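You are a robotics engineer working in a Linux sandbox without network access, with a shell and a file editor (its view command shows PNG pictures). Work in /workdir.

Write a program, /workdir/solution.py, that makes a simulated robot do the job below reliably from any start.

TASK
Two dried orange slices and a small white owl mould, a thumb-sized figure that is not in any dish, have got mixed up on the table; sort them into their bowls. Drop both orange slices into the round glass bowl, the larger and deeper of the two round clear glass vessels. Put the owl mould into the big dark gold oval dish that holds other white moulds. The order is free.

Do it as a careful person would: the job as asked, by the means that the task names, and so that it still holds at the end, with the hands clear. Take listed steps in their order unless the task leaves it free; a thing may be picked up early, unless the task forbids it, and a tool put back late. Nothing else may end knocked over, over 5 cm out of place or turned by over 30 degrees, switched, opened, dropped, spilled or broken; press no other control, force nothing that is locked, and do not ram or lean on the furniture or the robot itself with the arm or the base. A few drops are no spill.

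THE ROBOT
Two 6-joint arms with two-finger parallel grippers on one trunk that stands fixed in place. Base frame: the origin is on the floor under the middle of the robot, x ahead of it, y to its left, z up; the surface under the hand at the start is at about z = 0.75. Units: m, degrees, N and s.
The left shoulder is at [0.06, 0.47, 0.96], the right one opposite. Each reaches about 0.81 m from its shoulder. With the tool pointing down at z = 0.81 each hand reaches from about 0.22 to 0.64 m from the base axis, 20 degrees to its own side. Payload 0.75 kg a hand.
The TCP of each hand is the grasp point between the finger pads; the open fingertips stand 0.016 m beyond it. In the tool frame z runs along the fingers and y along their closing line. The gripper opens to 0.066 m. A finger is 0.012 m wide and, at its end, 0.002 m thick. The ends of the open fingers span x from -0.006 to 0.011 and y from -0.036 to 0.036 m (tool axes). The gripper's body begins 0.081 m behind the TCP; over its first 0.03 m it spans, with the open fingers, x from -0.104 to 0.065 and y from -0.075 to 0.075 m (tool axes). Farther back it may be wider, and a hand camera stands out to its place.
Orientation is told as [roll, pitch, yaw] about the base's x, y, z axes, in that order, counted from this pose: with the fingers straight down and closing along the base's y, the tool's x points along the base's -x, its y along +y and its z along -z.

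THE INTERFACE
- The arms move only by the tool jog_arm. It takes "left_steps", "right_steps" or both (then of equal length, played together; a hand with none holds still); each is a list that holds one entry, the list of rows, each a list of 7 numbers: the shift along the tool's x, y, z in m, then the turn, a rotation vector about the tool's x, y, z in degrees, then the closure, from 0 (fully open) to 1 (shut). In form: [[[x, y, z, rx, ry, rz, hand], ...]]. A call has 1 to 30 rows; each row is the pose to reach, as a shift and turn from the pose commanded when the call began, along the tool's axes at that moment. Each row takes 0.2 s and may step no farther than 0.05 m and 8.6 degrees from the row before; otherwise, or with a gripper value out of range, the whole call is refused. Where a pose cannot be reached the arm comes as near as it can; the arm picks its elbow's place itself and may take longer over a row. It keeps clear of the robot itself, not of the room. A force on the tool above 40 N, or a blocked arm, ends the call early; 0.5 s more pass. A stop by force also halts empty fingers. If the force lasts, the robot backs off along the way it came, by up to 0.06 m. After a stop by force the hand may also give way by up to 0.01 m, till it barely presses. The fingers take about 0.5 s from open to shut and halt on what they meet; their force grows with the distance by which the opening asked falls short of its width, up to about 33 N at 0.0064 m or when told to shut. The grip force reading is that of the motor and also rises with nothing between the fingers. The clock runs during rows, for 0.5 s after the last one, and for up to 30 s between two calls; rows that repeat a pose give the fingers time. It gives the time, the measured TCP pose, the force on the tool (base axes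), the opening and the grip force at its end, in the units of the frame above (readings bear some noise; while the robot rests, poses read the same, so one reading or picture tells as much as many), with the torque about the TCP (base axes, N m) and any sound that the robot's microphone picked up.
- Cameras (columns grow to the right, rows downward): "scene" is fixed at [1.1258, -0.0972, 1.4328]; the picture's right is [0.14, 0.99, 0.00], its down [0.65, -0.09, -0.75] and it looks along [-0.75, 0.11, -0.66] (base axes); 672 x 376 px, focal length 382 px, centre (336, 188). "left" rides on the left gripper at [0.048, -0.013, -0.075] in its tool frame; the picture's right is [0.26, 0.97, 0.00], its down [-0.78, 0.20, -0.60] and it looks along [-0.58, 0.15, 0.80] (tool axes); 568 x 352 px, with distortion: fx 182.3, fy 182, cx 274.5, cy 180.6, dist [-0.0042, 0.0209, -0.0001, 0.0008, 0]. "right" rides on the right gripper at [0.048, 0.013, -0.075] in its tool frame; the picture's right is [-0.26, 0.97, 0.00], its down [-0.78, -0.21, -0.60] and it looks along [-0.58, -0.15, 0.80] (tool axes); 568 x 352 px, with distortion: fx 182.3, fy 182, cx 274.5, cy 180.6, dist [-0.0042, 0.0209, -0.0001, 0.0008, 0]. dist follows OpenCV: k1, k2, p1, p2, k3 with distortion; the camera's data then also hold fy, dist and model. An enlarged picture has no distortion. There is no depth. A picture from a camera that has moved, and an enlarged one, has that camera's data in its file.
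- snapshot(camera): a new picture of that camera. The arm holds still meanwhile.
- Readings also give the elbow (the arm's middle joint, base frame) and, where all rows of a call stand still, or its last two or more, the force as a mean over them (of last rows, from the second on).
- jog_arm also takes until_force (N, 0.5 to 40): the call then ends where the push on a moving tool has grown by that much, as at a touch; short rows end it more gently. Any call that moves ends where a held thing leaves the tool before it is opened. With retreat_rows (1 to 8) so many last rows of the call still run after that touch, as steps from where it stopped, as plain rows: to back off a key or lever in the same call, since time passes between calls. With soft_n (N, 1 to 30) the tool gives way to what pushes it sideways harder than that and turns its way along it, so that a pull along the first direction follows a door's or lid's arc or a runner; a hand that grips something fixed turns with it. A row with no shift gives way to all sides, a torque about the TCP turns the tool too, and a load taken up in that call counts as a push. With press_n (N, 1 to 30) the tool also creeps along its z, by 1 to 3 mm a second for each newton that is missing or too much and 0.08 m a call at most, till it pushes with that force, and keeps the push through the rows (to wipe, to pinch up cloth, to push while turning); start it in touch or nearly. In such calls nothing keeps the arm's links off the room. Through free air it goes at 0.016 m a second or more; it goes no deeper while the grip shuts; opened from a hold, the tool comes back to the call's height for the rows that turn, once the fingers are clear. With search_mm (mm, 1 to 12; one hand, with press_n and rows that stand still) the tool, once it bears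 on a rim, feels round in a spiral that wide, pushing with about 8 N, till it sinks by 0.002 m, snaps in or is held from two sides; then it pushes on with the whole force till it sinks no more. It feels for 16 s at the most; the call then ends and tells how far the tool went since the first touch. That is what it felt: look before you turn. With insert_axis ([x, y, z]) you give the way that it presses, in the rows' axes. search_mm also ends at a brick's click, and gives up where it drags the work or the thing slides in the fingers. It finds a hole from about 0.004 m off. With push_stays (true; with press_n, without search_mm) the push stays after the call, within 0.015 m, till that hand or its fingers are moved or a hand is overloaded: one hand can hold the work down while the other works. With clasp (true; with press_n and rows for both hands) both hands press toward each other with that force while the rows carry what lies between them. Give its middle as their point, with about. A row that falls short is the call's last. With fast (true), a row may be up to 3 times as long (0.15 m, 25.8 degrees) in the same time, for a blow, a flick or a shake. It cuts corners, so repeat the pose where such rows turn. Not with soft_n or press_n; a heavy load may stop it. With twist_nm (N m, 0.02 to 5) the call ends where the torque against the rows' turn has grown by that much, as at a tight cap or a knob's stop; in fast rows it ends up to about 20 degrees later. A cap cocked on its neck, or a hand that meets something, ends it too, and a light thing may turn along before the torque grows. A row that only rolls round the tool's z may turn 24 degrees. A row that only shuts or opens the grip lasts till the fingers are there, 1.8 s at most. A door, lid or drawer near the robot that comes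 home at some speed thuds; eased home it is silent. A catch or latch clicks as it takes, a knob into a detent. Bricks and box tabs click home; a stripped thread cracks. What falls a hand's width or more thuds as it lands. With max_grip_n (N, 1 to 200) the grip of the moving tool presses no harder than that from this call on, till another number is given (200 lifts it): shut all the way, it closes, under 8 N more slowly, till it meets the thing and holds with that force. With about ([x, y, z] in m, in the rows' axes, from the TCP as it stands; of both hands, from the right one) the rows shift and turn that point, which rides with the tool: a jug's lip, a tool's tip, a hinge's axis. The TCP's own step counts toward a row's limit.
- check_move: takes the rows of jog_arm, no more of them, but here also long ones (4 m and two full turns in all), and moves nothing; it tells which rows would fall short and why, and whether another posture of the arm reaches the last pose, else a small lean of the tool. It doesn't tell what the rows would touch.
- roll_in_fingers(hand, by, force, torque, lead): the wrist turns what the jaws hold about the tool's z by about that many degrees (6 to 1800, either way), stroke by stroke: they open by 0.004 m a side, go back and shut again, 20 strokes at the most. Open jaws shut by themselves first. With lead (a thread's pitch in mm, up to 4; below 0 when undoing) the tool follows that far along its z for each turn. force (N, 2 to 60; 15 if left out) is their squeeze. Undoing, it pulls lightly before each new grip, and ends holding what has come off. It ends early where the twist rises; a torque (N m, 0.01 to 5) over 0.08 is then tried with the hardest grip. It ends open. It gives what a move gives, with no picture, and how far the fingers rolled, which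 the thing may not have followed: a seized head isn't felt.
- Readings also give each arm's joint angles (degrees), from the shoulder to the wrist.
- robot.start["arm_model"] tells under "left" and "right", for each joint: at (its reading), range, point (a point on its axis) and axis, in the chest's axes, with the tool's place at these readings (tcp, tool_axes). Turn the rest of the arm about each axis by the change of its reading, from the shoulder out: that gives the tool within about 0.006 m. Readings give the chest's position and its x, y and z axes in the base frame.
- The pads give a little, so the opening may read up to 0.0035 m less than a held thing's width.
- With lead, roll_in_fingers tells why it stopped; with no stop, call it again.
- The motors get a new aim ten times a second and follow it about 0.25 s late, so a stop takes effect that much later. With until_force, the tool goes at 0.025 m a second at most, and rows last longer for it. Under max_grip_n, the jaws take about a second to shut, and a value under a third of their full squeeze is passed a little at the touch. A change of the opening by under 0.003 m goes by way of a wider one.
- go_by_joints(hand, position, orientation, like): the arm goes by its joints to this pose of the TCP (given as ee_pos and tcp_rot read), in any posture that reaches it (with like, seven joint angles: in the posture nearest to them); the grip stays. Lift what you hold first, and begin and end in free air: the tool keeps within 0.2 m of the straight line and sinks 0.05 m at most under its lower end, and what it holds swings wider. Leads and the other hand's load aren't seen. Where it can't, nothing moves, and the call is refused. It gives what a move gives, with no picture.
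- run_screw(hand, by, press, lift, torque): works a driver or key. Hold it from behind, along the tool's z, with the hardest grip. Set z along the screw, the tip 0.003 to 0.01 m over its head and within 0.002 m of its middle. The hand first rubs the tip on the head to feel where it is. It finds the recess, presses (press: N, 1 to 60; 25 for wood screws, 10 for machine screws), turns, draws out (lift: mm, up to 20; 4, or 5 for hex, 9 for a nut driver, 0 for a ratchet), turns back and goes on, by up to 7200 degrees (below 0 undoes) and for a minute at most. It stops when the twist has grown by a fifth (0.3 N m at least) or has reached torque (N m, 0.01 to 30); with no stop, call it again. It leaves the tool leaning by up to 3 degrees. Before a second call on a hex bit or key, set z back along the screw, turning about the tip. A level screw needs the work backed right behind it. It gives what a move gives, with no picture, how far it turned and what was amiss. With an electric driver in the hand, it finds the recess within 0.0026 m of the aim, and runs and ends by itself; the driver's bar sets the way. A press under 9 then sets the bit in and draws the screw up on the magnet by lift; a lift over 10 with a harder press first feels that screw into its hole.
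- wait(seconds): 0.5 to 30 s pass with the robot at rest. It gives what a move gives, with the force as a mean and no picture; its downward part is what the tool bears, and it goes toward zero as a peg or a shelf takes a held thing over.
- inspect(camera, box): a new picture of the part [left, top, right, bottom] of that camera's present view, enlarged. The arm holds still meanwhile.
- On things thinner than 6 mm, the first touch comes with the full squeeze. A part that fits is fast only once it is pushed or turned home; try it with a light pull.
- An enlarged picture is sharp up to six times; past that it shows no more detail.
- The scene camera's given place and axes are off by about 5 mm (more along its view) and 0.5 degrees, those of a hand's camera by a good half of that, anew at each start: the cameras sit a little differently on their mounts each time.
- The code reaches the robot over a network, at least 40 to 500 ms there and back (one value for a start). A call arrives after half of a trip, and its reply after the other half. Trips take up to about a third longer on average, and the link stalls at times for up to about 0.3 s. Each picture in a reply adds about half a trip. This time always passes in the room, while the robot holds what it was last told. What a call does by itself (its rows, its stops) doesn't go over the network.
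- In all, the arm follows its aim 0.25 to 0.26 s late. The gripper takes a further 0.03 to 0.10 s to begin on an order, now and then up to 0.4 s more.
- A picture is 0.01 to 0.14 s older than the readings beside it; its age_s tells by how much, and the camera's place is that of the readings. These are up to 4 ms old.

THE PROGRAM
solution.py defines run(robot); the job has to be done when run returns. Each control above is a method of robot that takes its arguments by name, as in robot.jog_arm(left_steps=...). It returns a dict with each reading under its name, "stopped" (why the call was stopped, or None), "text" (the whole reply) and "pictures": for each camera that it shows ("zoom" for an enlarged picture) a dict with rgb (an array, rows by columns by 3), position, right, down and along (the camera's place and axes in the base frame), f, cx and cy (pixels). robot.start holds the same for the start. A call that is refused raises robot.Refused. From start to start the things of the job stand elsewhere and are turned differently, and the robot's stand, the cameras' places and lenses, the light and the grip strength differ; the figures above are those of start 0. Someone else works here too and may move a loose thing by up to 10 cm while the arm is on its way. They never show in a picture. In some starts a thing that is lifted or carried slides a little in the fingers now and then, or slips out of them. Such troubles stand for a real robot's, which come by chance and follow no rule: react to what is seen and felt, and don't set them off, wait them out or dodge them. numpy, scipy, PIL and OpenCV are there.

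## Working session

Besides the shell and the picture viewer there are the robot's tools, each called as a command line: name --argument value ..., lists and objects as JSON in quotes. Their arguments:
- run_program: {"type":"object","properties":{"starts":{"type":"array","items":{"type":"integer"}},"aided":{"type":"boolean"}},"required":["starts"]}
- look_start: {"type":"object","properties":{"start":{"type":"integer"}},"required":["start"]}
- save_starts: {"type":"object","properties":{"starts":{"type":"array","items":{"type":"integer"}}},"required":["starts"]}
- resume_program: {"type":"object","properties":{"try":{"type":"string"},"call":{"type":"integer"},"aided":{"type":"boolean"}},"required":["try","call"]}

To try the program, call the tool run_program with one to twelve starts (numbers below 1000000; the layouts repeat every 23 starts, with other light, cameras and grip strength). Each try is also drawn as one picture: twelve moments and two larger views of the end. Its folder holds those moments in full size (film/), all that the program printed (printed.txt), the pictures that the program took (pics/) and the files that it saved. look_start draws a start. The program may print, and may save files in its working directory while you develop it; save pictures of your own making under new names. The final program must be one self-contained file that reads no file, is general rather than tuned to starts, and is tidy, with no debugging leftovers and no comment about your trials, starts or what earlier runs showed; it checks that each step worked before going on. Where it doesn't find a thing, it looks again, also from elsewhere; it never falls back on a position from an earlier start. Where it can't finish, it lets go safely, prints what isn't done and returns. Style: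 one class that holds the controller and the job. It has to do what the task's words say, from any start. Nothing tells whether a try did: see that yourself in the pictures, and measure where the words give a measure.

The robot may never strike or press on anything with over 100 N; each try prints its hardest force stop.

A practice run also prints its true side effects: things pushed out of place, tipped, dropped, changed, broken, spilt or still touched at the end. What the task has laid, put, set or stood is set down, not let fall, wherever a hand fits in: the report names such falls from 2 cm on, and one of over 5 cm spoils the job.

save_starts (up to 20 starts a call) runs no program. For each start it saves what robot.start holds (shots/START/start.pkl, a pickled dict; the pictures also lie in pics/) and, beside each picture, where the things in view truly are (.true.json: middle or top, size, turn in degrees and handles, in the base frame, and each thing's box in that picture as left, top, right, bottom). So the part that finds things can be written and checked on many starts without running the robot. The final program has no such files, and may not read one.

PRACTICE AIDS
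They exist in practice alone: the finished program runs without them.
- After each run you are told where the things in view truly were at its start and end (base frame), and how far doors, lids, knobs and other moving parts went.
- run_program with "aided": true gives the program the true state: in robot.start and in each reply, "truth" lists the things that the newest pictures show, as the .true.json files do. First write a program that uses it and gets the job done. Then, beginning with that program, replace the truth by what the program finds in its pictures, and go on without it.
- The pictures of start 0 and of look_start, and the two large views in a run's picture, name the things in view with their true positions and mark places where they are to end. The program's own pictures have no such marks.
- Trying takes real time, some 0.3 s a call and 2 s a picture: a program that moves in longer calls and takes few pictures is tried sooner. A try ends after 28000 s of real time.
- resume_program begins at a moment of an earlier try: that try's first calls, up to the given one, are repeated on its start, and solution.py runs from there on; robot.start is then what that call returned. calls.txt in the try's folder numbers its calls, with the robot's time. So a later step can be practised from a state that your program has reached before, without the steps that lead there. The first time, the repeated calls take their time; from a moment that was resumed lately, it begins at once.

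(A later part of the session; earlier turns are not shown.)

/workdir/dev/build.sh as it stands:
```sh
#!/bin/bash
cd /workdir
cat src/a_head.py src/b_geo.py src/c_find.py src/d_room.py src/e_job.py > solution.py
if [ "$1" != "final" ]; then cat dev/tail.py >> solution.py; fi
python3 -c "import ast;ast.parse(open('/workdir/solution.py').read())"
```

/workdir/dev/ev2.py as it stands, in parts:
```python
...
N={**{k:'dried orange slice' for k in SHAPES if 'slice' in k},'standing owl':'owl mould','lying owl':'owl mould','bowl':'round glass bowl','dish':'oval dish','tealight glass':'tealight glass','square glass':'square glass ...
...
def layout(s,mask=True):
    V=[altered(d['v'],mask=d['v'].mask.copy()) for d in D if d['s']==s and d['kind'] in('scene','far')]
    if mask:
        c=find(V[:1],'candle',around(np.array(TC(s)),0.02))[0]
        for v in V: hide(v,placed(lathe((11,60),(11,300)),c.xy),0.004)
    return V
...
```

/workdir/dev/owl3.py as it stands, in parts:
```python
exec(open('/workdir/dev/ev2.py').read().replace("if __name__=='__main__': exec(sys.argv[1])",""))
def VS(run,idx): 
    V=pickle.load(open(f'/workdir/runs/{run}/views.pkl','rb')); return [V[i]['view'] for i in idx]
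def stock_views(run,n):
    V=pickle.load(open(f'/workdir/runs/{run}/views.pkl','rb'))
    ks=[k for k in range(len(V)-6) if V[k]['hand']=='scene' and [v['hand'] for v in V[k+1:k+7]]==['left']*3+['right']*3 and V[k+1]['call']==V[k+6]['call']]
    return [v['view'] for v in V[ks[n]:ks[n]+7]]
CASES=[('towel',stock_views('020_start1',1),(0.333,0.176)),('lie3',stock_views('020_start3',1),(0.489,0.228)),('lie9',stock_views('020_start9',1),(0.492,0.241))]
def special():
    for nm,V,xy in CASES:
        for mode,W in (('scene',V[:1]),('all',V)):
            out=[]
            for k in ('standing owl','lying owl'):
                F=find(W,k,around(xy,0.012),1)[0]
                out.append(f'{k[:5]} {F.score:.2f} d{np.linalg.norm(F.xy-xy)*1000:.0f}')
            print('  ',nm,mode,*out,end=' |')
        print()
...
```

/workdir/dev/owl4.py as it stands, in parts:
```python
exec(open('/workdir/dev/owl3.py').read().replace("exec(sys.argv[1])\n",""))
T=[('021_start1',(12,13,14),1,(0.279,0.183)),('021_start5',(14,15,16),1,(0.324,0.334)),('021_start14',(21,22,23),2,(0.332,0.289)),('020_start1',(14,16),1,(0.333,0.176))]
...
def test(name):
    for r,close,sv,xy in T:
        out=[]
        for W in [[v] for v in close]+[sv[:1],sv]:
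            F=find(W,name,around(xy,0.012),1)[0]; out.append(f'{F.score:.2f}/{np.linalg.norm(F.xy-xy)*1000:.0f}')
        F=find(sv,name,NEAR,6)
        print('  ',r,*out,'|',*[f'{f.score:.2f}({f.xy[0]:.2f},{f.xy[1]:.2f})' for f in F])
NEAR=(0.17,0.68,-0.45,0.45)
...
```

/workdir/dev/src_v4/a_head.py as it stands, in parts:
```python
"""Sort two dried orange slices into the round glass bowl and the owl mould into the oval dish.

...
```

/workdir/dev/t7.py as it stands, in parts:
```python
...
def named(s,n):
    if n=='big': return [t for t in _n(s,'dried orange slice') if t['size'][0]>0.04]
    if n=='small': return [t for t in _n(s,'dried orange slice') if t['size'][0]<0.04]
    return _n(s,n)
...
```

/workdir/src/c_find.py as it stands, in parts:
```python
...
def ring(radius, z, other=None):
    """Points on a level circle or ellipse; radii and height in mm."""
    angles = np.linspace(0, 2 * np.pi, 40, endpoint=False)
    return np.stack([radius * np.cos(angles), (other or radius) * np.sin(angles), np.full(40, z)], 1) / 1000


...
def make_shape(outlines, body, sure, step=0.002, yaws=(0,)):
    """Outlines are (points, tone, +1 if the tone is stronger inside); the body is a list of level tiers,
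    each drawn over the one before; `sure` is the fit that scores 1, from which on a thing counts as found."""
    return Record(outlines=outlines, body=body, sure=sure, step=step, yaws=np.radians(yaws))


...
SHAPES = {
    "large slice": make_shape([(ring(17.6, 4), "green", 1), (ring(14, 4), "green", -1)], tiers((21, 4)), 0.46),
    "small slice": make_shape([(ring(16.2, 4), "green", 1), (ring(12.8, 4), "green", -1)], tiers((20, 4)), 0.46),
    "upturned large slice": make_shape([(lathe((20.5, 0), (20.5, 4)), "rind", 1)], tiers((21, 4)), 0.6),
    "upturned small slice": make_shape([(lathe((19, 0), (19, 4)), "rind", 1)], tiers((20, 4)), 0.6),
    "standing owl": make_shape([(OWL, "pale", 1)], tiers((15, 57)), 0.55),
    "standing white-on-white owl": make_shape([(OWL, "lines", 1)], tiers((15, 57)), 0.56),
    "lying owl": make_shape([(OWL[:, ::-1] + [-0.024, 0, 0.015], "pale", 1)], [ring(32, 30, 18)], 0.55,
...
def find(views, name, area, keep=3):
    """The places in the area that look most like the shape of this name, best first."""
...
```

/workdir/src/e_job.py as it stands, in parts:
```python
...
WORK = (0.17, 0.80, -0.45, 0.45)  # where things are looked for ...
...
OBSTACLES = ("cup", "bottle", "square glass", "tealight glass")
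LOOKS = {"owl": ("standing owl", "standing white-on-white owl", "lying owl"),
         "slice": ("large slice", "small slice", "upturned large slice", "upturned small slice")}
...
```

```bash
cd /workdir && for s in 1 5 16; do echo == $s; sed -n '/FORCED/,$p' runs/023_start$s/dev_log.txt | grep "STOCK\|PLAN.*owl\|FORCED\|!! [ph]\|owl" | sed 's/ cpu.*//; s/  */ /g; s/ | .*//; s/white-on-white/wow/g' | cut -c1-200; done; grep -h "touch \[[56]" runs/01[5-9]*/dev_log.txt | awk -F'miss' '{print $2}' | tr -d '[' | awk -F']' '{print $1}' | awk '{print $3}' | sort -n | tr '\n' ' '
```

```text
== 1
[ 49 89.3] FORCED DROP at [333.8 205.9 816.2]
[ 80 136.4] owl not in dish
[ 80 136.4] STOCK {'owl': 1, 'slice': 2} standing_wow_owl(334,205 y0 s0.93) large_slice(458,-37 y0 s1.70) small_slice(382,-24 y0 s1.46)
[ 80 136.4] PLAN standing_wow_owl(334,205 y0 s0.93) left pos[335.9 203.6 778.2] lean6 gap22 cost0.3 head-44 -> pos[542.4 279.4 778.2] lean6 gap9 cost2.6 head45
[ 82 163.3] unseen standing_wow_owl(334,205 y0 s0.93) standing_wow_owl(336,205 y0 s0.73)
[ 82 163.3] unseen standing_wow_owl(334,205 y0 s0.93) standing_wow_owl(336,205 y0 s0.73)
[ 82 163.3] unseen standing_wow_owl(334,205 y0 s0.93) standing_wow_owl(336,205 y0 s0.73) standing_wow_owl(375,120 y0 s0.51) standing_wow_owl(449,104 y0 s0.50)
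[ 82 163.3] !! has_moved RuntimeError('the owl is not seen where it was') [0.0517, 0.066]
[110 203.5] owl not in dish
[110 203.5] STOCK {'owl': 1, 'slice': 2} standing_wow_owl(334,205 y0 s0.93) large_slice(458,-38 y0 s1.67) small_slice(382,-24 y0 s1.44)
[110 203.5] PLAN standing_wow_owl(334,205 y0 s0.93) left pos[335.9 203.6 778.2] lean6 gap22 cost0.3 head-44 -> pos[542.4 279.4 778.2] lean6 gap9 cost2.6 head45
[112 230.0] unseen standing_wow_owl(334,205 y0 s0.93) standing_wow_owl(335,205 y0 s0.78)
[112 230.0] unseen standing_wow_owl(334,205 y0 s0.93) standing_wow_owl(335,205 y0 s0.78)
[112 230.0] unseen standing_wow_owl(334,205 y0 s0.93) standing_wow_owl(335,205 y0 s0.78) standing_wow_owl(375,119 y0 s0.54) standing_wow_owl(451,103 y0 s0.50)
[112 230.0] !! has_moved RuntimeError('the owl is not seen where it was') [0.0517, 0.066]
[140 269.7] owl not in dish
[140 269.7] STOCK {'owl': 1, 'slice': 2} large_slice(458,-37 y0 s1.69) small_slice(382,-24 y0 s1.45)
[159 321.0] spot bowl(611,-211 y0 s1.54) MOVED bowl(611,-211 y0 s1.25)
[161 323.1] spot bowl(611,-212 y0 s1.54) bowl(611,-212 y0 s1.36)
[163 325.4] spot bowl(611,-210 y0 s1.54) bowl(611,-210 y0 s1.57)
[180 340.2] owl not in dish
[196 378.3] owl not in dish
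[196 378.3] STOCK {'owl': 1, 'slice': 1} large_slice(458,-37 y0 s1.67)
[215 431.2] spot bowl(610,-210 y0 s1.54) bowl(610,-210 y0 s1.25)
[217 433.4] spot bowl(610,-208 y0 s1.54) bowl(610,-208 y0 s1.38)
[234 448.2] owl not in dish
[250 488.1] owl not in dish
[266 537.8] owl not in dish
[266 537.8] STOCK {'owl': 1, 'slice': 0}
== 5
[ 50 97.2] FORCED DROP at [335.8 252.4 817.7]
[ 81 146.1] owl not in dish
[ 81 146.1] STOCK {'owl': 1, 'slice': 2} large_slice(321,86 y0 s1.98) small_slice(278,-70 y0 s1.84)
[103 206.6] spot bowl(289,-152 y0 s1.67) MOVED bowl(289,-152 y0 s1.39)
[105 209.2] spot bowl(288,-154 y0 s1.67) bowl(288,-154 y0 s1.45)
[108 213.0] spot bowl(290,-156 y0 s1.67) bowl(290,-156 y0 s1.53)
[126 231.4] owl not in dish
[142 272.9] owl not in dish
[142 272.9] STOCK {'owl': 1, 'slice': 1} small_slice(278,-68 y0 s1.84)
[162 323.5] spot bowl(289,-158 y0 s1.67) bowl(289,-158 y0 s1.49)
[164 326.3] spot bowl(290,-162 y0 s1.67) bowl(290,-162 y0 s1.61)
[180 339.2] owl not in dish
[196 379.8] owl not in dish
[212 432.8] owl not in dish
[212 432.8] STOCK {'owl': 1, 'slice': 0}
== 16
[ 49 102.1] FORCED DROP at [413.7 216.5 816.1]
[ 80 157.0] owl not in dish
[ 80 157.0] STOCK {'owl': 1, 'slice': 2} lying_owl(711,325 y122 s0.91) large_slice(351,66 y0 s1.97) small_slice(327,-34 y0 s1.86)
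[ 80 157.0] !! plan RuntimeError('no hand can take the owl to its place') [0.06, 0.066]
[106 224.3] owl not in dish
[106 224.3] STOCK {'owl': 1, 'slice': 2} lying_owl(711,325 y122 s0.92) large_slice(350,66 y0 s1.97) small_slice(327,-34 y0 s1.86)
[106 224.3] !! plan RuntimeError('no hand can take the owl to its place') [0.06, 0.066]
[132 289.1] owl not in dish
[132 289.1] STOCK {'owl': 1, 'slice': 2} lying_owl(711,325 y121 s0.91) large_slice(351,66 y0 s1.97) small_slice(328,-34 y0 s1.83)
[156 352.7] spot bowl(446,-234 y0 s1.89) MOVED bowl(446,-234 y0 s2.01)
[158 355.4] spot bowl(446,-234 y0 s1.89) bowl(446,-234 y0 s1.90)
[160 358.2] spot bowl(445,-234 y0 s1.89) bowl(445,-234 y0 s1.90)
[178 379.6] owl not in dish
[194 424.4] owl not in dish
[194 424.4] STOCK {'owl': 1, 'slice': 1} small_slice(328,-34 y0 s1.89)
[222 497.8] spot bowl(448,-234 y0 s1.89) MOVED bowl(448,-234 y0 s2.00)
[224 500.7] spot bowl(448,-234 y0 s1.89) bowl(448,-234 y0 s1.90)
[226 503.6] spot bowl(447,-234 y0 s1.89) bowl(447,-234 y0 s1.91)
[244 524.8] owl not in dish
[260 568.8] owl not in dish
[276 622.9] owl not in dish
[276 622.9] STOCK {'owl': 1, 'slice': 0} lying_owl(279,-75 y90 s0.77)
[276 622.9] PLAN lying_owl(279,-75 y90 s0.77) left pos[278.7 -76.8 772.8] lean24 gap22 cost1.9 head-90 -> pos[655.1 202.2 772.8] lean24 gap6 cost4.8 head-26
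[280 663.7] unseen lying_owl(279,-75 y90 s0.77) lying_owl(264,-79 y90 s0.84) lying_owl(268,-46 y1 s0.41)
[280 663.7] unseen lying_owl(279,-75 y90 s0.77) lying_owl(264,-79 y90 s0.84) lying_owl(268,-46 y1 s0.41)
[280 663.7] unseen lying_owl(279,-75 y90 s0.77) lying_owl(263,-14 y92 s0.94) lying_owl(265,-112 y92 s0.85) lying_owl(264,-80 y90 s0.84)
[280 663.7] !! has_moved RuntimeError('the owl is not seen where it was') [0.0519, 0.0458]
[310 718.6] owl not in dish
[326 771.2] owl not in dish
[326 771.2] STOCK {'owl': 1, 'slice': 0} lying_owl(279,-75 y90 s0.77)
[326 771.2] PLAN lying_owl(279,-75 y90 s0.77) left pos[278.7 -76.8 772.8] lean24 gap22 cost1.9 head-90 -> pos[655.1 202.2 772.8] lean24 gap6 cost4.8 head-26
[330 811.9] unseen lying_owl(279,-75 y90 s0.77) lying_owl(265,-81 y93 s0.86) lying_owl(268,-48 y8 s0.36)
[330 811.9] unseen lying_owl(279,-75 y90 s0.77) lying_owl(265,-81 y93 s0.86) lying_owl(268,-48 y8 s0.36)
[330 811.9] unseen lying_owl(279,-75 y90 s0.77) lying_owl(264,-14 y89 s0.87) lying_owl(265,-116 y90 s0.86) lying_owl(265,-81 y93 s0.86)
[330 811.9] !! has_moved RuntimeError('the owl is not seen where it was') [0.0519, 0.0458]
[360 867.0] owl not in dish
[376 924.8] owl not in dish
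[376 924.8] STOCK {'owl': 1, 'slice': 0}
-3.9 -1.9 -1.9 -0.7 -0.6 -0.2 0.3 0.4 0.5 0.6 0.8 0.8 0.8 1.1 1.3 1.3 1.4 1.5 1.8 1.9 2. 2.1 2.2 5.5 
```

```bash
cd /workdir && cat > dev/owl5.py <<'EOF'
exec(open('/workdir/dev/owl3.py').read().replace("exec(sys.argv[1])\n",""))
SHAPES['x']=make_shape([(SHAPES['lying owl'].outlines[0][0],'lines',1)],[ring(32,30,18)],0.5,0.003,range(0,180,20)); N['x']='owl mould'
if sys.argv[1]=='a':
  for r,n in (('023_start5',1),('023_start5',3),('023_start16',1),('020_start3',1),('020_start9',1)):
    V=stock_views(r,n)
    for W in (V[:1],V):
        print(r,n,len(W),*[f'{f.score:.2f}({f.xy[0]:.3f},{f.xy[1]:.3f} {np.degrees(f.yaw):.0f})' for f in find(W,'x',WORK,5)],flush=True)
else:
  for s in range(0,23,2):
    V=layout(s,False); o=named(s,'owl mould')[0]['centre']
    print(s,np.round(o[:2],2),*[f'{f.score:.2f}({f.xy[0]:.2f},{f.xy[1]:.2f})' for f in find(V,'x',WORK,5)],flush=True)
EOF
(python3 dev/owl5.py a > /tmp/o1 2>&1 & python3 dev/owl5.py b > /tmp/o2 2>&1; wait); cat /tmp/o1 /tmp/o2
```

```text
023_start5 1 1 1.29(0.631,0.174 79) 1.10(0.331,0.303 106) 0.98(0.820,0.374 5) 0.96(0.367,0.071 98) 0.93(0.616,0.099 41)
023_start5 1 7 1.23(0.631,0.173 78) 1.17(0.331,0.303 108) 0.98(0.820,0.374 5) 0.90(0.191,-0.432 88) 0.89(0.615,0.099 41)
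023_start5 3 1 1.29(0.631,0.174 79) 1.09(0.331,0.303 106) 1.03(0.190,-0.105 87) 0.98(0.820,0.374 5) 0.93(0.616,0.099 41)
023_start5 3 7 1.28(0.631,0.173 78) 1.14(0.331,0.302 107) 0.98(0.820,0.374 5) 0.92(0.447,-0.290 68) 0.90(0.191,-0.438 90)
023_start16 1 1 1.30(0.675,0.127 82) 1.11(0.448,0.262 41) 1.00(0.716,0.174 100) 0.98(0.641,-0.032 107) 0.95(0.643,0.056 136)
023_start16 1 7 1.17(0.448,0.263 47) 1.05(0.674,0.133 76) 0.91(0.636,0.369 26) 0.91(0.804,0.080 1) 0.87(0.681,0.402 114)
020_start3 1 1 1.35(0.684,0.174 78) 1.14(0.804,0.116 90) 1.09(0.502,-0.295 116) 1.09(0.490,0.227 105) 0.97(0.706,0.450 114)
020_start3 1 7 1.32(0.489,0.229 102) 1.17(0.685,0.173 75) 1.14(0.804,0.116 90) 0.93(0.651,0.115 156) 0.88(0.733,0.212 2)
020_start9 1 1 1.19(0.685,0.135 81) 1.16(0.493,0.241 49) 0.99(0.654,-0.161 87) 0.98(0.478,0.064 150) 0.96(0.505,-0.343 10)
020_start9 1 7 1.47(0.492,0.241 50) 1.10(0.684,0.128 79) 1.01(0.694,0.398 109) 0.98(0.630,0.373 109) 0.95(0.649,0.072 158)
0 [0.3  0.02] 1.21(0.68,0.12) 0.96(0.17,0.43) 0.95(0.15,0.32) 0.95(0.16,0.36) 0.88(0.15,0.28)
2 [0.24 0.05] 1.24(0.63,0.07) 1.00(0.62,0.00) 0.98(0.81,0.23) 0.97(0.66,0.35) 0.93(0.68,0.11)
4 [0.22 0.15] 1.09(0.58,0.12) 0.92(0.71,0.07) 0.89(0.40,-0.34) 0.87(0.55,0.36) 0.83(0.74,0.04)
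6 [0.4 0.2] 1.27(0.68,0.17) 0.87(0.50,-0.29) 0.83(0.81,0.13) 0.83(0.73,0.22) 0.82(0.82,0.10)
8 [0.52 0.24] 1.16(0.74,0.18) 1.02(0.70,0.12) 0.96(0.72,0.04) 0.93(0.80,0.11) 0.90(0.76,0.06)
10 [0.34 0.13] 1.10(0.68,0.12) 1.04(0.61,0.42) 1.02(0.63,0.37) 1.01(0.69,0.39) 0.92(0.81,0.05)
12 [0.37 0.03] 1.15(0.69,0.13) 1.03(0.74,0.33) 0.93(0.73,0.16) 0.90(0.82,0.06) 0.85(0.66,0.08)
14 [0.31 0.08] 0.98(0.64,0.12) 0.96(0.64,0.43) 0.94(0.20,-0.43) 0.93(0.20,0.43) 0.88(0.37,-0.26)
16 [0.35 0.14] 1.25(0.68,0.12) 1.00(0.67,0.45) 0.92(0.69,0.39) 0.91(0.65,0.06) 0.91(0.81,0.07)
18 [0.36 0.15] 1.11(0.68,0.12) 0.93(0.81,0.06) 0.91(0.72,0.16) 0.87(0.50,-0.34) 0.85(0.74,0.42)
20 [0.21 0.15] 1.14(0.63,0.45) 1.13(0.64,0.12) 1.04(0.59,0.37) 0.98(0.65,0.39) 0.95(0.16,0.43)
22 [0.33 0.08] 1.11(0.68,0.13) 1.04(0.72,0.17) 0.95(0.66,0.06) 0.95(0.19,-0.43) 0.88(0.50,-0.34)
```

```bash
cd /workdir && sed -i 's/make_shape(\[(OWL, "lines", 1)\], tiers((15, 57)), 0.56)/make_shape([(OWL, "lines", 1)], tiers((15, 57)), 0.5)/' src/c_find.py && grep -n "white-on-white" src/*.py && dev/build.sh && cp -r src dev/src_v5
```

```text
src/c_find.py:38:    "standing white-on-white owl": make_shape([(OWL, "lines", 1)], tiers((15, 57)), 0.5),
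src/e_job.py:8:LOOKS = {"owl": ("standing owl", "standing white-on-white owl", "lying owl"),
```

run_program --starts '[46,47,48,49,50,51,52,53,54,55,56,57]'

```text
start 46: the program ran to its end; ended at 346 s after 177 calls; force stops 0; side effects: none; picture: runs/024_start46/film.png
truly, at the start (base frame, m): owl mould middle [0.305, 0.016, 0.779], turned -7.0 degrees; oval dish middle [0.667, 0.134, 0.77], turned -100.0 degrees; dried orange slice middle [0.385, 0.033, 0.753], turned -4.0 degrees; round glass bowl middle [0.523, -0.226, 0.787], turned 76.0 degrees; dried orange slice middle [0.334, -0.043, 0.753], turned 176.0 degrees; paper cup middle [0.492, 0.089, 0.796], turned 108.0 degrees; fragrance bottle cap middle [0.517, 0.154, 0.806], turned -98.0 degrees; pipette middle [0.444, -0.088, 0.758], turned 33.0 degrees; fragrance bottle middle [0.517, 0.154, 0.78], turned -98.0 degrees; place mat middle [0.427, -0.051, 0.751], turned -90.0 degrees; square glass middle [0.46, 0.0, 0.78], turned -93.0 degrees; wooden wick holder middle [0.448, -0.065, 0.752], turned 38.0 degrees; paper towel middle [0.371, 0.344, 0.751], its own corners [[0.262, 0.233, 0.754], [0.478, 0.231, 0.753], [0.48, 0.455, 0.757], [0.264, 0.458, 0.754]], 100% lying open; paper towel middle [0.381, 0.355, 0.75], its own corners [[0.321, 0.212, 0.75], [0.527, 0.302, 0.75], [0.441, 0.499, 0.752], [0.235, 0.409, 0.748]], 100% lying open; taper candle middle [0.663, -0.103, 0.962], turned -90.0 degrees; tealight glass middle [0.503, -0.34, 0.764], turned -90.0 degrees
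truly, at the end (base frame, m): owl mould middle [0.641, 0.177, 0.779], turned 47.0 degrees; oval dish middle [0.667, 0.134, 0.77], turned -100.0 degrees; dried orange slice middle [0.53, -0.216, 0.761], turned -4.0 degrees; round glass bowl middle [0.523, -0.221, 0.787], turned 76.0 degrees; dried orange slice middle [0.522, -0.219, 0.757], turned -137.0 degrees; paper towel middle [0.371, 0.344, 0.751], its own corners [[0.262, 0.233, 0.754], [0.478, 0.231, 0.753], [0.48, 0.455, 0.757], [0.264, 0.458, 0.754]], 100% lying open; paper towel middle [0.381, 0.355, 0.75], its own corners [[0.321, 0.212, 0.75], [0.527, 0.302, 0.75], [0.441, 0.499, 0.752], [0.235, 0.409, 0.748]], 100% lying open; pipette middle [0.446, -0.082, 0.758], turned 32.0 degrees

start 47: the program ran to its end; ended at 271 s after 153 calls; force stops 0; side effects: none; picture: runs/024_start47/film.png
truly, at the start (base frame, m): owl mould middle [0.32, 0.044, 0.779], turned -65.0 degrees; oval dish middle [0.589, 0.283, 0.77], turned -55.0 degrees; dried orange slice middle [0.461, -0.041, 0.753], turned -137.0 degrees; round glass bowl middle [0.611, -0.209, 0.787], turned 141.0 degrees; dried orange slice middle [0.385, -0.028, 0.753], turned 78.0 degrees; fragrance bottle cap middle [0.469, 0.191, 0.806], turned -53.0 degrees; fragrance bottle middle [0.469, 0.191, 0.78], turned -53.0 degrees; paper cup middle [0.497, 0.128, 0.796], turned 153.0 degrees; paper towel middle [0.231, 0.223, 0.751], its own corners [[0.233, 0.068, 0.754], [0.387, 0.219, 0.753], [0.229, 0.378, 0.757], [0.075, 0.228, 0.754]], 100% lying open; paper towel middle [0.23, 0.238, 0.75], its own corners [[0.289, 0.094, 0.75], [0.371, 0.303, 0.75], [0.171, 0.382, 0.752], [0.089, 0.173, 0.748]], 100%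 lying open; square glass middle [0.537, 0.042, 0.78], turned -48.0 degrees; place mat middle [0.55, -0.017, 0.751], turned -45.0 degrees; long candle wick middle [0.6, 0.082, 0.757], turned -40.0 degrees; pipette middle [0.588, -0.031, 0.758], turned 78.0 degrees; small block mould middle [0.609, 0.289, 0.765], turned 31.0 degrees; wooden wick holder middle [0.575, -0.012, 0.752], turned 83.0 degrees
truly, at the end (base frame, m): owl mould middle [0.539, 0.335, 0.779], turned -38.0 degrees; oval dish middle [0.589, 0.283, 0.77], turned -55.0 degrees; dried orange slice middle [0.615, -0.212, 0.757], turned -135.0 degrees; round glass bowl middle [0.612, -0.211, 0.787], turned 141.0 degrees; dried orange slice middle [0.609, -0.216, 0.761], turned 51.0 degrees; paper towel middle [0.23, 0.238, 0.75], its own corners [[0.289, 0.094, 0.75], [0.371, 0.303, 0.75], [0.171, 0.382, 0.752], [0.089, 0.173, 0.748]], 100% lying open; paper towel middle [0.231, 0.223, 0.751], its own corners [[0.233, 0.068, 0.754], [0.387, 0.219, 0.753], [0.229, 0.378, 0.757], [0.075, 0.228, 0.754]], 100% lying open; place mat middle [0.001, 0.494, 0.751], turned -45.0 degrees; fragrance bottle cap middle [0.469, 0.189, 0.806], turned -53.0 degrees; fragrance bottle middle [0.469, 0.189, 0.78], turned -53.0 degrees; chocolate bar mould middle [0.346, 0.499, 0.753], turned -25.0 degrees

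start 48: the program ran to its end; ended at 231 s after 144 calls; force stops 0; side effects: none; picture: runs/024_start48/film.png
truly, at the start (base frame, m): owl mould middle [0.244, 0.052, 0.779], turned 97.0 degrees; oval dish middle [0.617, 0.084, 0.77], turned -100.0 degrees; dried orange slice middle [0.246, -0.074, 0.753], turned 67.0 degrees; round glass bowl middle [0.458, -0.274, 0.787], turned -1.0 degrees; dried orange slice middle [0.249, -0.145, 0.753], turned -19.0 degrees; paper cup middle [0.442, 0.039, 0.796], turned 108.0 degrees; fragrance bottle cap middle [0.467, 0.104, 0.806], turned -98.0 degrees; square glass middle [0.41, -0.05, 0.78], turned -93.0 degrees; fragrance bottle middle [0.467, 0.104, 0.78], turned -98.0 degrees; place mat middle [0.377, -0.101, 0.751], turned -90.0 degrees; long candle wick middle [0.482, -0.066, 0.757], turned -85.0 degrees; wooden wick holder middle [0.398, -0.115, 0.752], turned 38.0 degrees; pipette middle [0.394, -0.138, 0.758], turned 33.0 degrees; taper candle middle [0.613, -0.153, 0.962], turned -90.0 degrees; paper towel middle [0.321, 0.294, 0.751], its own corners [[0.212, 0.183, 0.754], [0.428, 0.181, 0.753], [0.43, 0.406, 0.757], [0.214, 0.408, 0.754]], 100% lying open; leaf mould middle [0.608, 0.015, 0.755], turned -50.0 degrees
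truly, at the end (base frame, m): owl mould middle [0.605, 0.167, 0.779], turned -173.0 degrees; oval dish middle [0.617, 0.084, 0.77], turned -100.0 degrees; dried orange slice middle [0.454, -0.271, 0.757], turned 35.0 degrees; round glass bowl middle [0.453, -0.272, 0.787], turned -1.0 degrees; dried orange slice middle [0.461, -0.27, 0.761], turned -60.0 degrees; paper towel middle [0.321, 0.294, 0.751], its own corners [[0.212, 0.183, 0.754], [0.428, 0.181, 0.753], [0.43, 0.406, 0.757], [0.214, 0.408, 0.754]], 100% lying open; paper towel middle [0.331, 0.305, 0.75], its own corners [[0.271, 0.162, 0.75], [0.477, 0.252, 0.75], [0.391, 0.449, 0.752], [0.185, 0.359, 0.748]], 100% lying open; pipette middle [0.39, -0.136, 0.758], turned 33.0 degrees; place mat middle [0.373, -0.098, 0.751], turned -90.0 degrees; wooden wick holder middle [0.394, -0.113, 0.752], turned 38.0 degrees; fragrance bottle cap middle [0.464, 0.105, 0.806], turned -98.0 degrees; square glass middle [0.406, -0.048, 0.78], turned -93.0 degrees; paper cup middle [0.438, 0.041, 0.796], turned 108.0 degrees

start 49: the program ran to its end; ended at 310 s after 158 calls; force stops 0; side effects: none; picture: runs/024_start49/film.png
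truly, at the start (base frame, m): owl mould middle [0.368, 0.112, 0.779], turned 96.0 degrees; oval dish middle [0.667, 0.184, 0.77], turned -100.0 degrees; dried orange slice middle [0.313, -0.047, 0.753], turned 62.0 degrees; round glass bowl middle [0.345, -0.172, 0.787], turned 160.0 degrees; dried orange slice middle [0.331, 0.024, 0.753], turned -132.0 degrees; pipette middle [0.444, -0.038, 0.758], turned 33.0 degrees; paper cup middle [0.492, 0.139, 0.796], turned 108.0 degrees; place mat middle [0.427, -0.001, 0.751], turned -90.0 degrees; wooden wick holder middle [0.448, -0.015, 0.752], turned 38.0 degrees; fragrance bottle cap middle [0.517, 0.204, 0.806], turned -98.0 degrees; square glass middle [0.46, 0.05, 0.78], turned -93.0 degrees; taper candle middle [0.663, -0.053, 0.962], turned -90.0 degrees; fragrance bottle middle [0.517, 0.204, 0.78], turned -98.0 degrees; tealight glass middle [0.503, -0.29, 0.764], turned -90.0 degrees; long candle wick middle [0.532, 0.034, 0.757], turned -85.0 degrees; paper towel middle [0.371, 0.394, 0.751], its own corners [[0.262, 0.283, 0.754], [0.478, 0.281, 0.753], [0.48, 0.505, 0.757], [0.264, 0.508, 0.754]], 100% lying open
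truly, at the end (base frame, m): owl mould middle [0.637, 0.215, 0.779], turned 123.0 degrees; oval dish middle [0.667, 0.184, 0.77], turned -100.0 degrees; dried orange slice middle [0.343, -0.172, 0.757], turned 16.0 degrees; round glass bowl middle [0.344, -0.171, 0.787], turned 160.0 degrees; dried orange slice middle [0.338, -0.175, 0.761], turned -146.0 degrees; paper towel middle [0.371, 0.394, 0.751], its own corners [[0.262, 0.283, 0.754], [0.478, 0.281, 0.753], [0.48, 0.505, 0.757], [0.264, 0.508, 0.754]], 100% lying open; paper towel middle [0.381, 0.405, 0.75], its own corners [[0.321, 0.262, 0.75], [0.527, 0.352, 0.75], [0.441, 0.549, 0.752], [0.235, 0.459, 0.748]], 100% lying open

start 50: the program ran to its end; ended at 297 s after 164 calls; force stops 0; side effects: none; picture: runs/024_start50/film.png
truly, at the start (base frame, m): owl mould middle [0.221, 0.149, 0.779], turned -122.0 degrees; oval dish middle [0.567, 0.134, 0.77], turned -100.0 degrees; dried orange slice middle [0.292, 0.024, 0.753], turned 173.0 degrees; round glass bowl middle [0.276, -0.228, 0.787], turned -83.0 degrees; dried orange slice middle [0.23, -0.133, 0.753], turned -99.0 degrees; paper cup middle [0.392, 0.089, 0.796], turned 108.0 degrees; fragrance bottle cap middle [0.417, 0.154, 0.806], turned -98.0 degrees; fragrance bottle middle [0.417, 0.154, 0.78], turned -98.0 degrees; taper candle middle [0.563, -0.103, 0.962], turned -90.0 degrees; square glass middle [0.359, 0.0, 0.78], turned -93.0 degrees; long candle wick middle [0.432, -0.016, 0.757], turned -85.0 degrees; place mat middle [0.327, -0.051, 0.751], turned -90.0 degrees; pipette middle [0.344, -0.088, 0.758], turned 33.0 degrees; wooden wick holder middle [0.348, -0.065, 0.752], turned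 38.0 degrees; tealight glass middle [0.403, -0.34, 0.764], turned -90.0 degrees; leaf mould middle [0.558, 0.065, 0.755], turned -50.0 degrees
truly, at the end (base frame, m): owl mould middle [0.53, 0.17, 0.779], turned -141.0 degrees; oval dish middle [0.567, 0.134, 0.77], turned -100.0 degrees; dried orange slice middle [0.278, -0.222, 0.761], turned -136.0 degrees; round glass bowl middle [0.278, -0.221, 0.787], turned -83.0 degrees; paper towel middle [0.271, 0.344, 0.751], its own corners [[0.162, 0.233, 0.754], [0.378, 0.231, 0.753], [0.38, 0.456, 0.757], [0.164, 0.458, 0.754]], 100% lying open; paper towel middle [0.281, 0.355, 0.75], its own corners [[0.221, 0.212, 0.75], [0.427, 0.302, 0.75], [0.341, 0.499, 0.752], [0.135, 0.409, 0.748]], 100% lying open; pipette middle [0.347, -0.081, 0.758], turned 33.0 degrees; fragrance bottle cap middle [0.421, 0.16, 0.806], turned -98.0 degrees; paper cup middle [0.395, 0.095, 0.796], turned 108.0 degrees; tealight glass middle [0.403, -0.34, 0.764], turned -90.0 degrees; fragrance bottle middle [0.421, 0.16, 0.78], turned -98.0 degrees; place mat middle [0.33, -0.042, 0.751], turned -91.0 degrees; wooden wick holder middle [0.351, -0.058, 0.752], turned 38.0 degrees; square glass middle [0.363, 0.008, 0.78], turned -93.0 degrees

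start 51: the program ran to its end; ended at 364 s after 189 calls; force stops 0; side effects: none; picture: runs/024_start51/film.png
truly, at the start (base frame, m): owl mould middle [0.261, 0.166, 0.779], turned 139.0 degrees; oval dish middle [0.617, 0.184, 0.77], turned -100.0 degrees; dried orange slice middle [0.324, 0.087, 0.753], turned -24.0 degrees; round glass bowl middle [0.297, -0.165, 0.787], turned 3.0 degrees; dried orange slice middle [0.282, -0.072, 0.753], turned 24.0 degrees; pipette middle [0.394, -0.038, 0.758], turned 33.0 degrees; wooden wick holder middle [0.398, -0.015, 0.752], turned 38.0 degrees; place mat middle [0.377, -0.001, 0.751], turned -90.0 degrees; taper candle middle [0.613, -0.053, 0.962], turned -90.0 degrees; square glass middle [0.41, 0.05, 0.78], turned -93.0 degrees; long candle wick middle [0.482, 0.034, 0.757], turned -85.0 degrees; paper cup middle [0.442, 0.139, 0.796], turned 108.0 degrees; tealight glass middle [0.453, -0.29, 0.764], turned -90.0 degrees; candlestick middle [0.613, -0.053, 0.818], turned -60.0 degrees; fragrance bottle cap middle [0.467, 0.204, 0.806], turned -98.0 degrees; fragrance bottle middle [0.467, 0.204, 0.78], turned -98.0 degrees
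truly, at the end (base frame, m): owl mould middle [0.602, 0.248, 0.779], turned 93.0 degrees; oval dish middle [0.617, 0.184, 0.77], turned -100.0 degrees; dried orange slice middle [0.288, -0.169, 0.761], turned 9.0 degrees; round glass bowl middle [0.292, -0.162, 0.787], turned 3.0 degrees; dried orange slice middle [0.291, -0.16, 0.757], turned -14.0 degrees; paper towel middle [0.321, 0.394, 0.751], its own corners [[0.212, 0.283, 0.754], [0.428, 0.281, 0.753], [0.43, 0.505, 0.757], [0.214, 0.508, 0.754]], 100% lying open; paper towel middle [0.331, 0.405, 0.75], its own corners [[0.271, 0.262, 0.75], [0.477, 0.352, 0.75], [0.391, 0.549, 0.752], [0.185, 0.459, 0.748]], 100% lying open; paper cup middle [0.438, 0.14, 0.796], turned 107.0 degrees; fragrance bottle cap middle [0.464, 0.205, 0.806], turned -99.0 degrees; pipette middle [0.39, -0.036, 0.758], turned 33.0 degrees; tealight glass middle [0.453, -0.29, 0.764], turned -90.0 degrees; fragrance bottle middle [0.464, 0.205, 0.78], turned -99.0 degrees; square glass middle [0.405, 0.053, 0.78], turned -93.0 degrees
Looking again: the owl is not seen where it was

start 52: the program ran to its end; ended at 255 s after 164 calls; force stops 0; side effects: none; picture: runs/024_start52/film.png
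truly, at the start (base frame, m): owl mould middle [0.401, 0.205, 0.779], turned 150.0 degrees; oval dish middle [0.667, 0.184, 0.77], turned -100.0 degrees; dried orange slice middle [0.323, 0.07, 0.753], turned 162.0 degrees; round glass bowl middle [0.404, -0.178, 0.787], turned -53.0 degrees; dried orange slice middle [0.307, -0.075, 0.753], turned 7.0 degrees; pipette middle [0.444, -0.038, 0.758], turned 33.0 degrees; place mat middle [0.427, -0.001, 0.751], turned -90.0 degrees; wooden wick holder middle [0.448, -0.015, 0.752], turned 38.0 degrees; square glass middle [0.46, 0.05, 0.78], turned -93.0 degrees; taper candle middle [0.663, -0.053, 0.962], turned -90.0 degrees; paper cup middle [0.492, 0.139, 0.796], turned 108.0 degrees; fragrance bottle cap middle [0.517, 0.204, 0.806], turned -98.0 degrees; tealight glass middle [0.503, -0.29, 0.764], turned -90.0 degrees; fragrance bottle middle [0.517, 0.204, 0.78], turned -98.0 degrees; long candle wick middle [0.532, 0.034, 0.757], turned -85.0 degrees; candlestick middle [0.663, -0.053, 0.818], turned -60.0 degrees
truly, at the end (base frame, m): owl mould middle [0.639, 0.214, 0.779], turned 166.0 degrees; oval dish middle [0.667, 0.184, 0.77], turned -100.0 degrees; dried orange slice middle [0.398, -0.178, 0.757], turned 143.0 degrees; round glass bowl middle [0.4, -0.175, 0.787], turned -53.0 degrees; dried orange slice middle [0.399, -0.177, 0.761], turned -11.0 degrees; paper towel middle [0.371, 0.394, 0.751], its own corners [[0.262, 0.283, 0.754], [0.478, 0.281, 0.753], [0.48, 0.505, 0.757], [0.264, 0.508, 0.754]], 100% lying open; paper towel middle [0.381, 0.405, 0.75], its own corners [[0.321, 0.262, 0.75], [0.527, 0.352, 0.75], [0.441, 0.549, 0.752], [0.235, 0.459, 0.748]], 100% lying open;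 paper cup middle [0.488, 0.141, 0.796], turned 108.0 degrees

start 53: the program ran to its end; ended at 468 s after 263 calls; force stops 0; side effects: none; picture: runs/024_start53/film.png
truly, at the start (base frame, m): owl mould middle [0.397, 0.167, 0.779], turned 157.0 degrees; oval dish middle [0.667, 0.184, 0.77], turned -100.0 degrees; dried orange slice middle [0.303, 0.203, 0.753], turned 26.0 degrees; round glass bowl middle [0.342, -0.161, 0.787], turned 177.0 degrees; dried orange slice middle [0.299, -0.048, 0.753], turned -105.0 degrees; pipette middle [0.444, -0.038, 0.758], turned 33.0 degrees; place mat middle [0.427, -0.001, 0.751], turned -90.0 degrees; wooden wick holder middle [0.448, -0.015, 0.752], turned 38.0 degrees; square glass middle [0.46, 0.05, 0.78], turned -93.0 degrees; taper candle middle [0.663, -0.053, 0.962], turned -90.0 degrees; fragrance bottle cap middle [0.517, 0.204, 0.806], turned -98.0 degrees; paper cup middle [0.492, 0.139, 0.796], turned 108.0 degrees; long candle wick middle [0.532, 0.034, 0.757], turned -85.0 degrees; fragrance bottle middle [0.517, 0.204, 0.78], turned -98.0 degrees; paper towel middle [0.371, 0.394, 0.751], its own corners [[0.262, 0.283, 0.754], [0.478, 0.281, 0.753], [0.48, 0.505, 0.757], [0.264, 0.508, 0.754]], 100% lying open; paper towel middle [0.381, 0.405, 0.75], its own corners [[0.321, 0.262, 0.75], [0.527, 0.352, 0.75], [0.441, 0.549, 0.752], [0.235, 0.459, 0.748]], 100% lying open
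truly, at the end (base frame, m): owl mould middle [0.647, 0.226, 0.779], turned 179.0 degrees; oval dish middle [0.667, 0.184, 0.77], turned -100.0 degrees; dried orange slice middle [0.343, -0.159, 0.757], turned 4.0 degrees; round glass bowl middle [0.337, -0.159, 0.787], turned 176.0 degrees; dried orange slice middle [0.339, -0.157, 0.761], turned -134.0 degrees; paper towel middle [0.371, 0.394, 0.751], its own corners [[0.262, 0.283, 0.754], [0.478, 0.281, 0.753], [0.48, 0.505, 0.757], [0.264, 0.508, 0.754]], 100% lying open; paper towel middle [0.381, 0.405, 0.75], its own corners [[0.321, 0.262, 0.75], [0.527, 0.352, 0.75], [0.441, 0.549, 0.752], [0.235, 0.459, 0.748]], 100% lying open; paper cup middle [0.489, 0.139, 0.796], turned 107.0 degrees
Looking again: something is in the way under the hand

start 54: the program ran to its end; ended at 374 s after 191 calls; force stops 0; side effects: none; picture: runs/024_start54/film.png
truly, at the start (base frame, m): owl mould middle [0.517, 0.24, 0.778], turned -58.0 degrees; oval dish middle [0.717, 0.184, 0.77], turned -100.0 degrees; dried orange slice middle [0.457, 0.184, 0.753], turned 27.0 degrees; round glass bowl middle [0.408, -0.156, 0.787], turned 78.0 degrees; dried orange slice middle [0.359, -0.049, 0.753], turned 170.0 degrees; pipette middle [0.494, -0.038, 0.758], turned 33.0 degrees; place mat middle [0.477, -0.001, 0.751], turned -90.0 degrees; wooden wick holder middle [0.498, -0.015, 0.752], turned 38.0 degrees; fragrance bottle cap middle [0.567, 0.204, 0.806], turned -98.0 degrees; paper towel middle [0.421, 0.394, 0.751], its own corners [[0.312, 0.283, 0.754], [0.528, 0.281, 0.753], [0.53, 0.505, 0.757], [0.314, 0.508, 0.754]], 100% lying open; square glass middle [0.51, 0.05,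 0.78], turned -93.0 degrees; paper towel middle [0.431, 0.405, 0.75], its own corners [[0.371, 0.262, 0.75], [0.577, 0.352, 0.75], [0.491, 0.549, 0.752], [0.285, 0.459, 0.748]], 100% lying open; paper cup middle [0.542, 0.139, 0.796], turned 108.0 degrees; fragrance bottle middle [0.567, 0.204, 0.78], turned -98.0 degrees; tealight glass middle [0.553, -0.29, 0.764], turned -90.0 degrees; taper candle middle [0.713, -0.053, 0.962], turned -90.0 degrees
truly, at the end (base frame, m): owl mould middle [0.686, 0.224, 0.779], turned -31.0 degrees; oval dish middle [0.717, 0.184, 0.77], turned -100.0 degrees; dried orange slice middle [0.404, -0.162, 0.761], turned 32.0 degrees; round glass bowl middle [0.408, -0.156, 0.787], turned 78.0 degrees; paper towel middle [0.421, 0.394, 0.751], its own corners [[0.312, 0.283, 0.754], [0.528, 0.281, 0.753], [0.53, 0.505, 0.757], [0.314, 0.508, 0.754]], 100% lying open

start 55: the program ran to its end; ended at 260 s after 153 calls; force stops 0; side effects: none; picture: runs/024_start55/film.png
truly, at the start (base frame, m): owl mould middle [0.405, 0.134, 0.779], turned 97.0 degrees; oval dish middle [0.667, 0.134, 0.77], turned -100.0 degrees; dried orange slice middle [0.403, 0.07, 0.753], turned 11.0 degrees; round glass bowl middle [0.523, -0.234, 0.787], turned -163.0 degrees; dried orange slice middle [0.342, -0.21, 0.753], turned 58.0 degrees; pipette middle [0.444, -0.088, 0.758], turned 33.0 degrees; taper candle middle [0.663, -0.103, 0.962], turned -90.0 degrees; wooden wick holder middle [0.448, -0.065, 0.752], turned 38.0 degrees; tealight glass middle [0.503, -0.34, 0.764], turned -90.0 degrees; place mat middle [0.427, -0.051, 0.751], turned -90.0 degrees; square glass middle [0.46, 0.0, 0.78],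 turned -93.0 degrees; paper cup middle [0.492, 0.089, 0.796], turned 108.0 degrees; fragrance bottle cap middle [0.517, 0.154, 0.806], turned -98.0 degrees; long candle wick middle [0.532, -0.016, 0.757], turned -85.0 degrees; fragrance bottle middle [0.517, 0.154, 0.78], turned -98.0 degrees; candlestick middle [0.663, -0.103, 0.818], turned -60.0 degrees
truly, at the end (base frame, m): owl mould middle [0.65, 0.191, 0.779], turned 108.0 degrees; oval dish middle [0.667, 0.134, 0.77], turned -100.0 degrees; dried orange slice middle [0.52, -0.237, 0.761], turned 24.0 degrees; round glass bowl middle [0.525, -0.233, 0.787], turned -163.0 degrees; dried orange slice middle [0.524, -0.235, 0.757], turned 37.0 degrees; paper towel middle [0.371, 0.344, 0.751], its own corners [[0.262, 0.233, 0.754], [0.478, 0.231, 0.753], [0.48, 0.456, 0.757], [0.264, 0.458, 0.754]], 100% lying open; paper towel middle [0.381, 0.355, 0.75], its own corners [[0.321, 0.212, 0.75], [0.527, 0.302, 0.75], [0.441, 0.499, 0.752], [0.235, 0.409, 0.748]], 100% lying open; pipette middle [0.445, -0.087, 0.758], turned 33.0 degrees

start 56: the program ran to its end; ended at 254 s after 150 calls; force stops 0; side effects: none; picture: runs/024_start56/film.png
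truly, at the start (base frame, m): owl mould middle [0.337, 0.134, 0.779], turned -120.0 degrees; oval dish middle [0.667, 0.134, 0.77], turned -100.0 degrees; dried orange slice middle [0.332, 0.029, 0.753], turned 62.0 degrees; round glass bowl middle [0.388, -0.332, 0.786], turned -80.0 degrees; dried orange slice middle [0.337, -0.149, 0.753], turned 3.0 degrees; paper cup middle [0.492, 0.089, 0.796], turned 108.0 degrees; fragrance bottle cap middle [0.517, 0.154, 0.806], turned -98.0 degrees; square glass middle [0.46, 0.0, 0.78], turned -93.0 degrees; fragrance bottle middle [0.517, 0.154, 0.78], turned -98.0 degrees; pipette middle [0.444, -0.088, 0.758], turned 33.0 degrees; place mat middle [0.427, -0.051, 0.751], turned -90.0 degrees; wooden wick holder middle [0.448, -0.065, 0.752], turned 38.0 degrees; long candle wick middle [0.532, -0.016, 0.757], turned -85.0 degrees; taper candle middle [0.663, -0.103, 0.962], turned -90.0 degrees; paper towel middle [0.371, 0.344, 0.751], its own corners [[0.262, 0.233, 0.754], [0.478, 0.231, 0.753], [0.48, 0.455, 0.757], [0.264, 0.458, 0.754]], 100% lying open; paper towel middle [0.381, 0.355, 0.75], its own corners [[0.321, 0.212, 0.75], [0.527, 0.302, 0.75], [0.441, 0.499, 0.752], [0.235, 0.409, 0.748]], 100% lying open
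truly, at the end (base frame, m): owl mould middle [0.654, 0.196, 0.779], turned -110.0 degrees; oval dish middle [0.667, 0.134, 0.77], turned -100.0 degrees; dried orange slice middle [0.387, -0.331, 0.756], turned 23.0 degrees; round glass bowl middle [0.388, -0.332, 0.786], turned -80.0 degrees; dried orange slice middle [0.386, -0.334, 0.76], turned -11.0 degrees; paper towel middle [0.371, 0.344, 0.751], its own corners [[0.262, 0.233, 0.754], [0.478, 0.231, 0.753], [0.48, 0.455, 0.757], [0.264, 0.458, 0.754]], 100% lying open; paper towel middle [0.381, 0.355, 0.75], its own corners [[0.321, 0.212, 0.75], [0.527, 0.302, 0.75], [0.441, 0.499, 0.752], [0.235, 0.409, 0.748]], 100% lying open; pipette middle [0.44, -0.082, 0.758], turned 33.0 degrees

start 57: the program ran to its end; ended at 350 s after 217 calls; force stops 0; side effects: none; picture: runs/024_start57/film.png
truly, at the start (base frame, m): owl mould middle [0.409, 0.164, 0.779], turned -179.0 degrees; oval dish middle [0.617, 0.134, 0.77], turned -100.0 degrees; dried orange slice middle [0.264, 0.022, 0.753], turned -66.0 degrees; round glass bowl middle [0.324, -0.204, 0.787], turned -104.0 degrees; dried orange slice middle [0.268, -0.095, 0.753], turned -25.0 degrees; fragrance bottle cap middle [0.467, 0.154, 0.806], turned -98.0 degrees; paper cup middle [0.442, 0.089, 0.796], turned 108.0 degrees; fragrance bottle middle [0.467, 0.154, 0.78], turned -98.0 degrees; pipette middle [0.394, -0.088, 0.758], turned 33.0 degrees; square glass middle [0.41, 0.001, 0.78], turned -93.0 degrees; taper candle middle [0.613, -0.103, 0.962], turned -90.0 degrees; wooden wick holder middle [0.398, -0.065, 0.752], turned 38.0 degrees; place mat middle [0.377, -0.051, 0.751], turned -90.0 degrees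; paper towel middle [0.321, 0.344, 0.751], its own corners [[0.212, 0.233, 0.754], [0.428, 0.231, 0.753], [0.43, 0.456, 0.757], [0.214, 0.458, 0.754]], 100% lying open; long candle wick middle [0.482, -0.016, 0.757], turned -85.0 degrees; paper towel middle [0.331, 0.355, 0.75], its own corners [[0.271, 0.212, 0.75], [0.477, 0.302, 0.75], [0.391, 0.499, 0.752], [0.185, 0.409, 0.748]], 100% lying open
truly, at the end (base frame, m): owl mould middle [0.593, 0.169, 0.779], turned -161.0 degrees; oval dish middle [0.617, 0.134, 0.77], turned -100.0 degrees; dried orange slice middle [0.318, -0.206, 0.761], turned -42.0 degrees; round glass bowl middle [0.322, -0.2, 0.787], turned -104.0 degrees; dried orange slice middle [0.324, -0.199, 0.757], turned -41.0 degrees; paper towel middle [0.321, 0.344, 0.751], its own corners [[0.212, 0.233, 0.754], [0.428, 0.231, 0.753], [0.43, 0.456, 0.757], [0.214, 0.458, 0.754]], 100% lying open; paper towel middle [0.331, 0.355, 0.75], its own corners [[0.271, 0.212, 0.75], [0.477, 0.302, 0.75], [0.391, 0.499, 0.752], [0.185, 0.409, 0.748]], 100% lying open; pipette middle [0.393, -0.084, 0.758], turned 33.0 degrees; fragrance bottle cap middle [0.466, 0.157, 0.806], turned -98.0 degrees; paper cup middle [0.441, 0.092, 0.796], turned 108.0 degrees; place mat middle [0.376, -0.047, 0.751], turned -90.0 degrees; fragrance bottle middle [0.466, 0.157, 0.78], turned -98.0 degrees; wooden wick holder middle [0.397, -0.062, 0.752], turned 38.0 degrees; tealight glass middle [0.453, -0.34, 0.764], turned -90.0 degrees
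Looking again: the right hand does not get to its place
```

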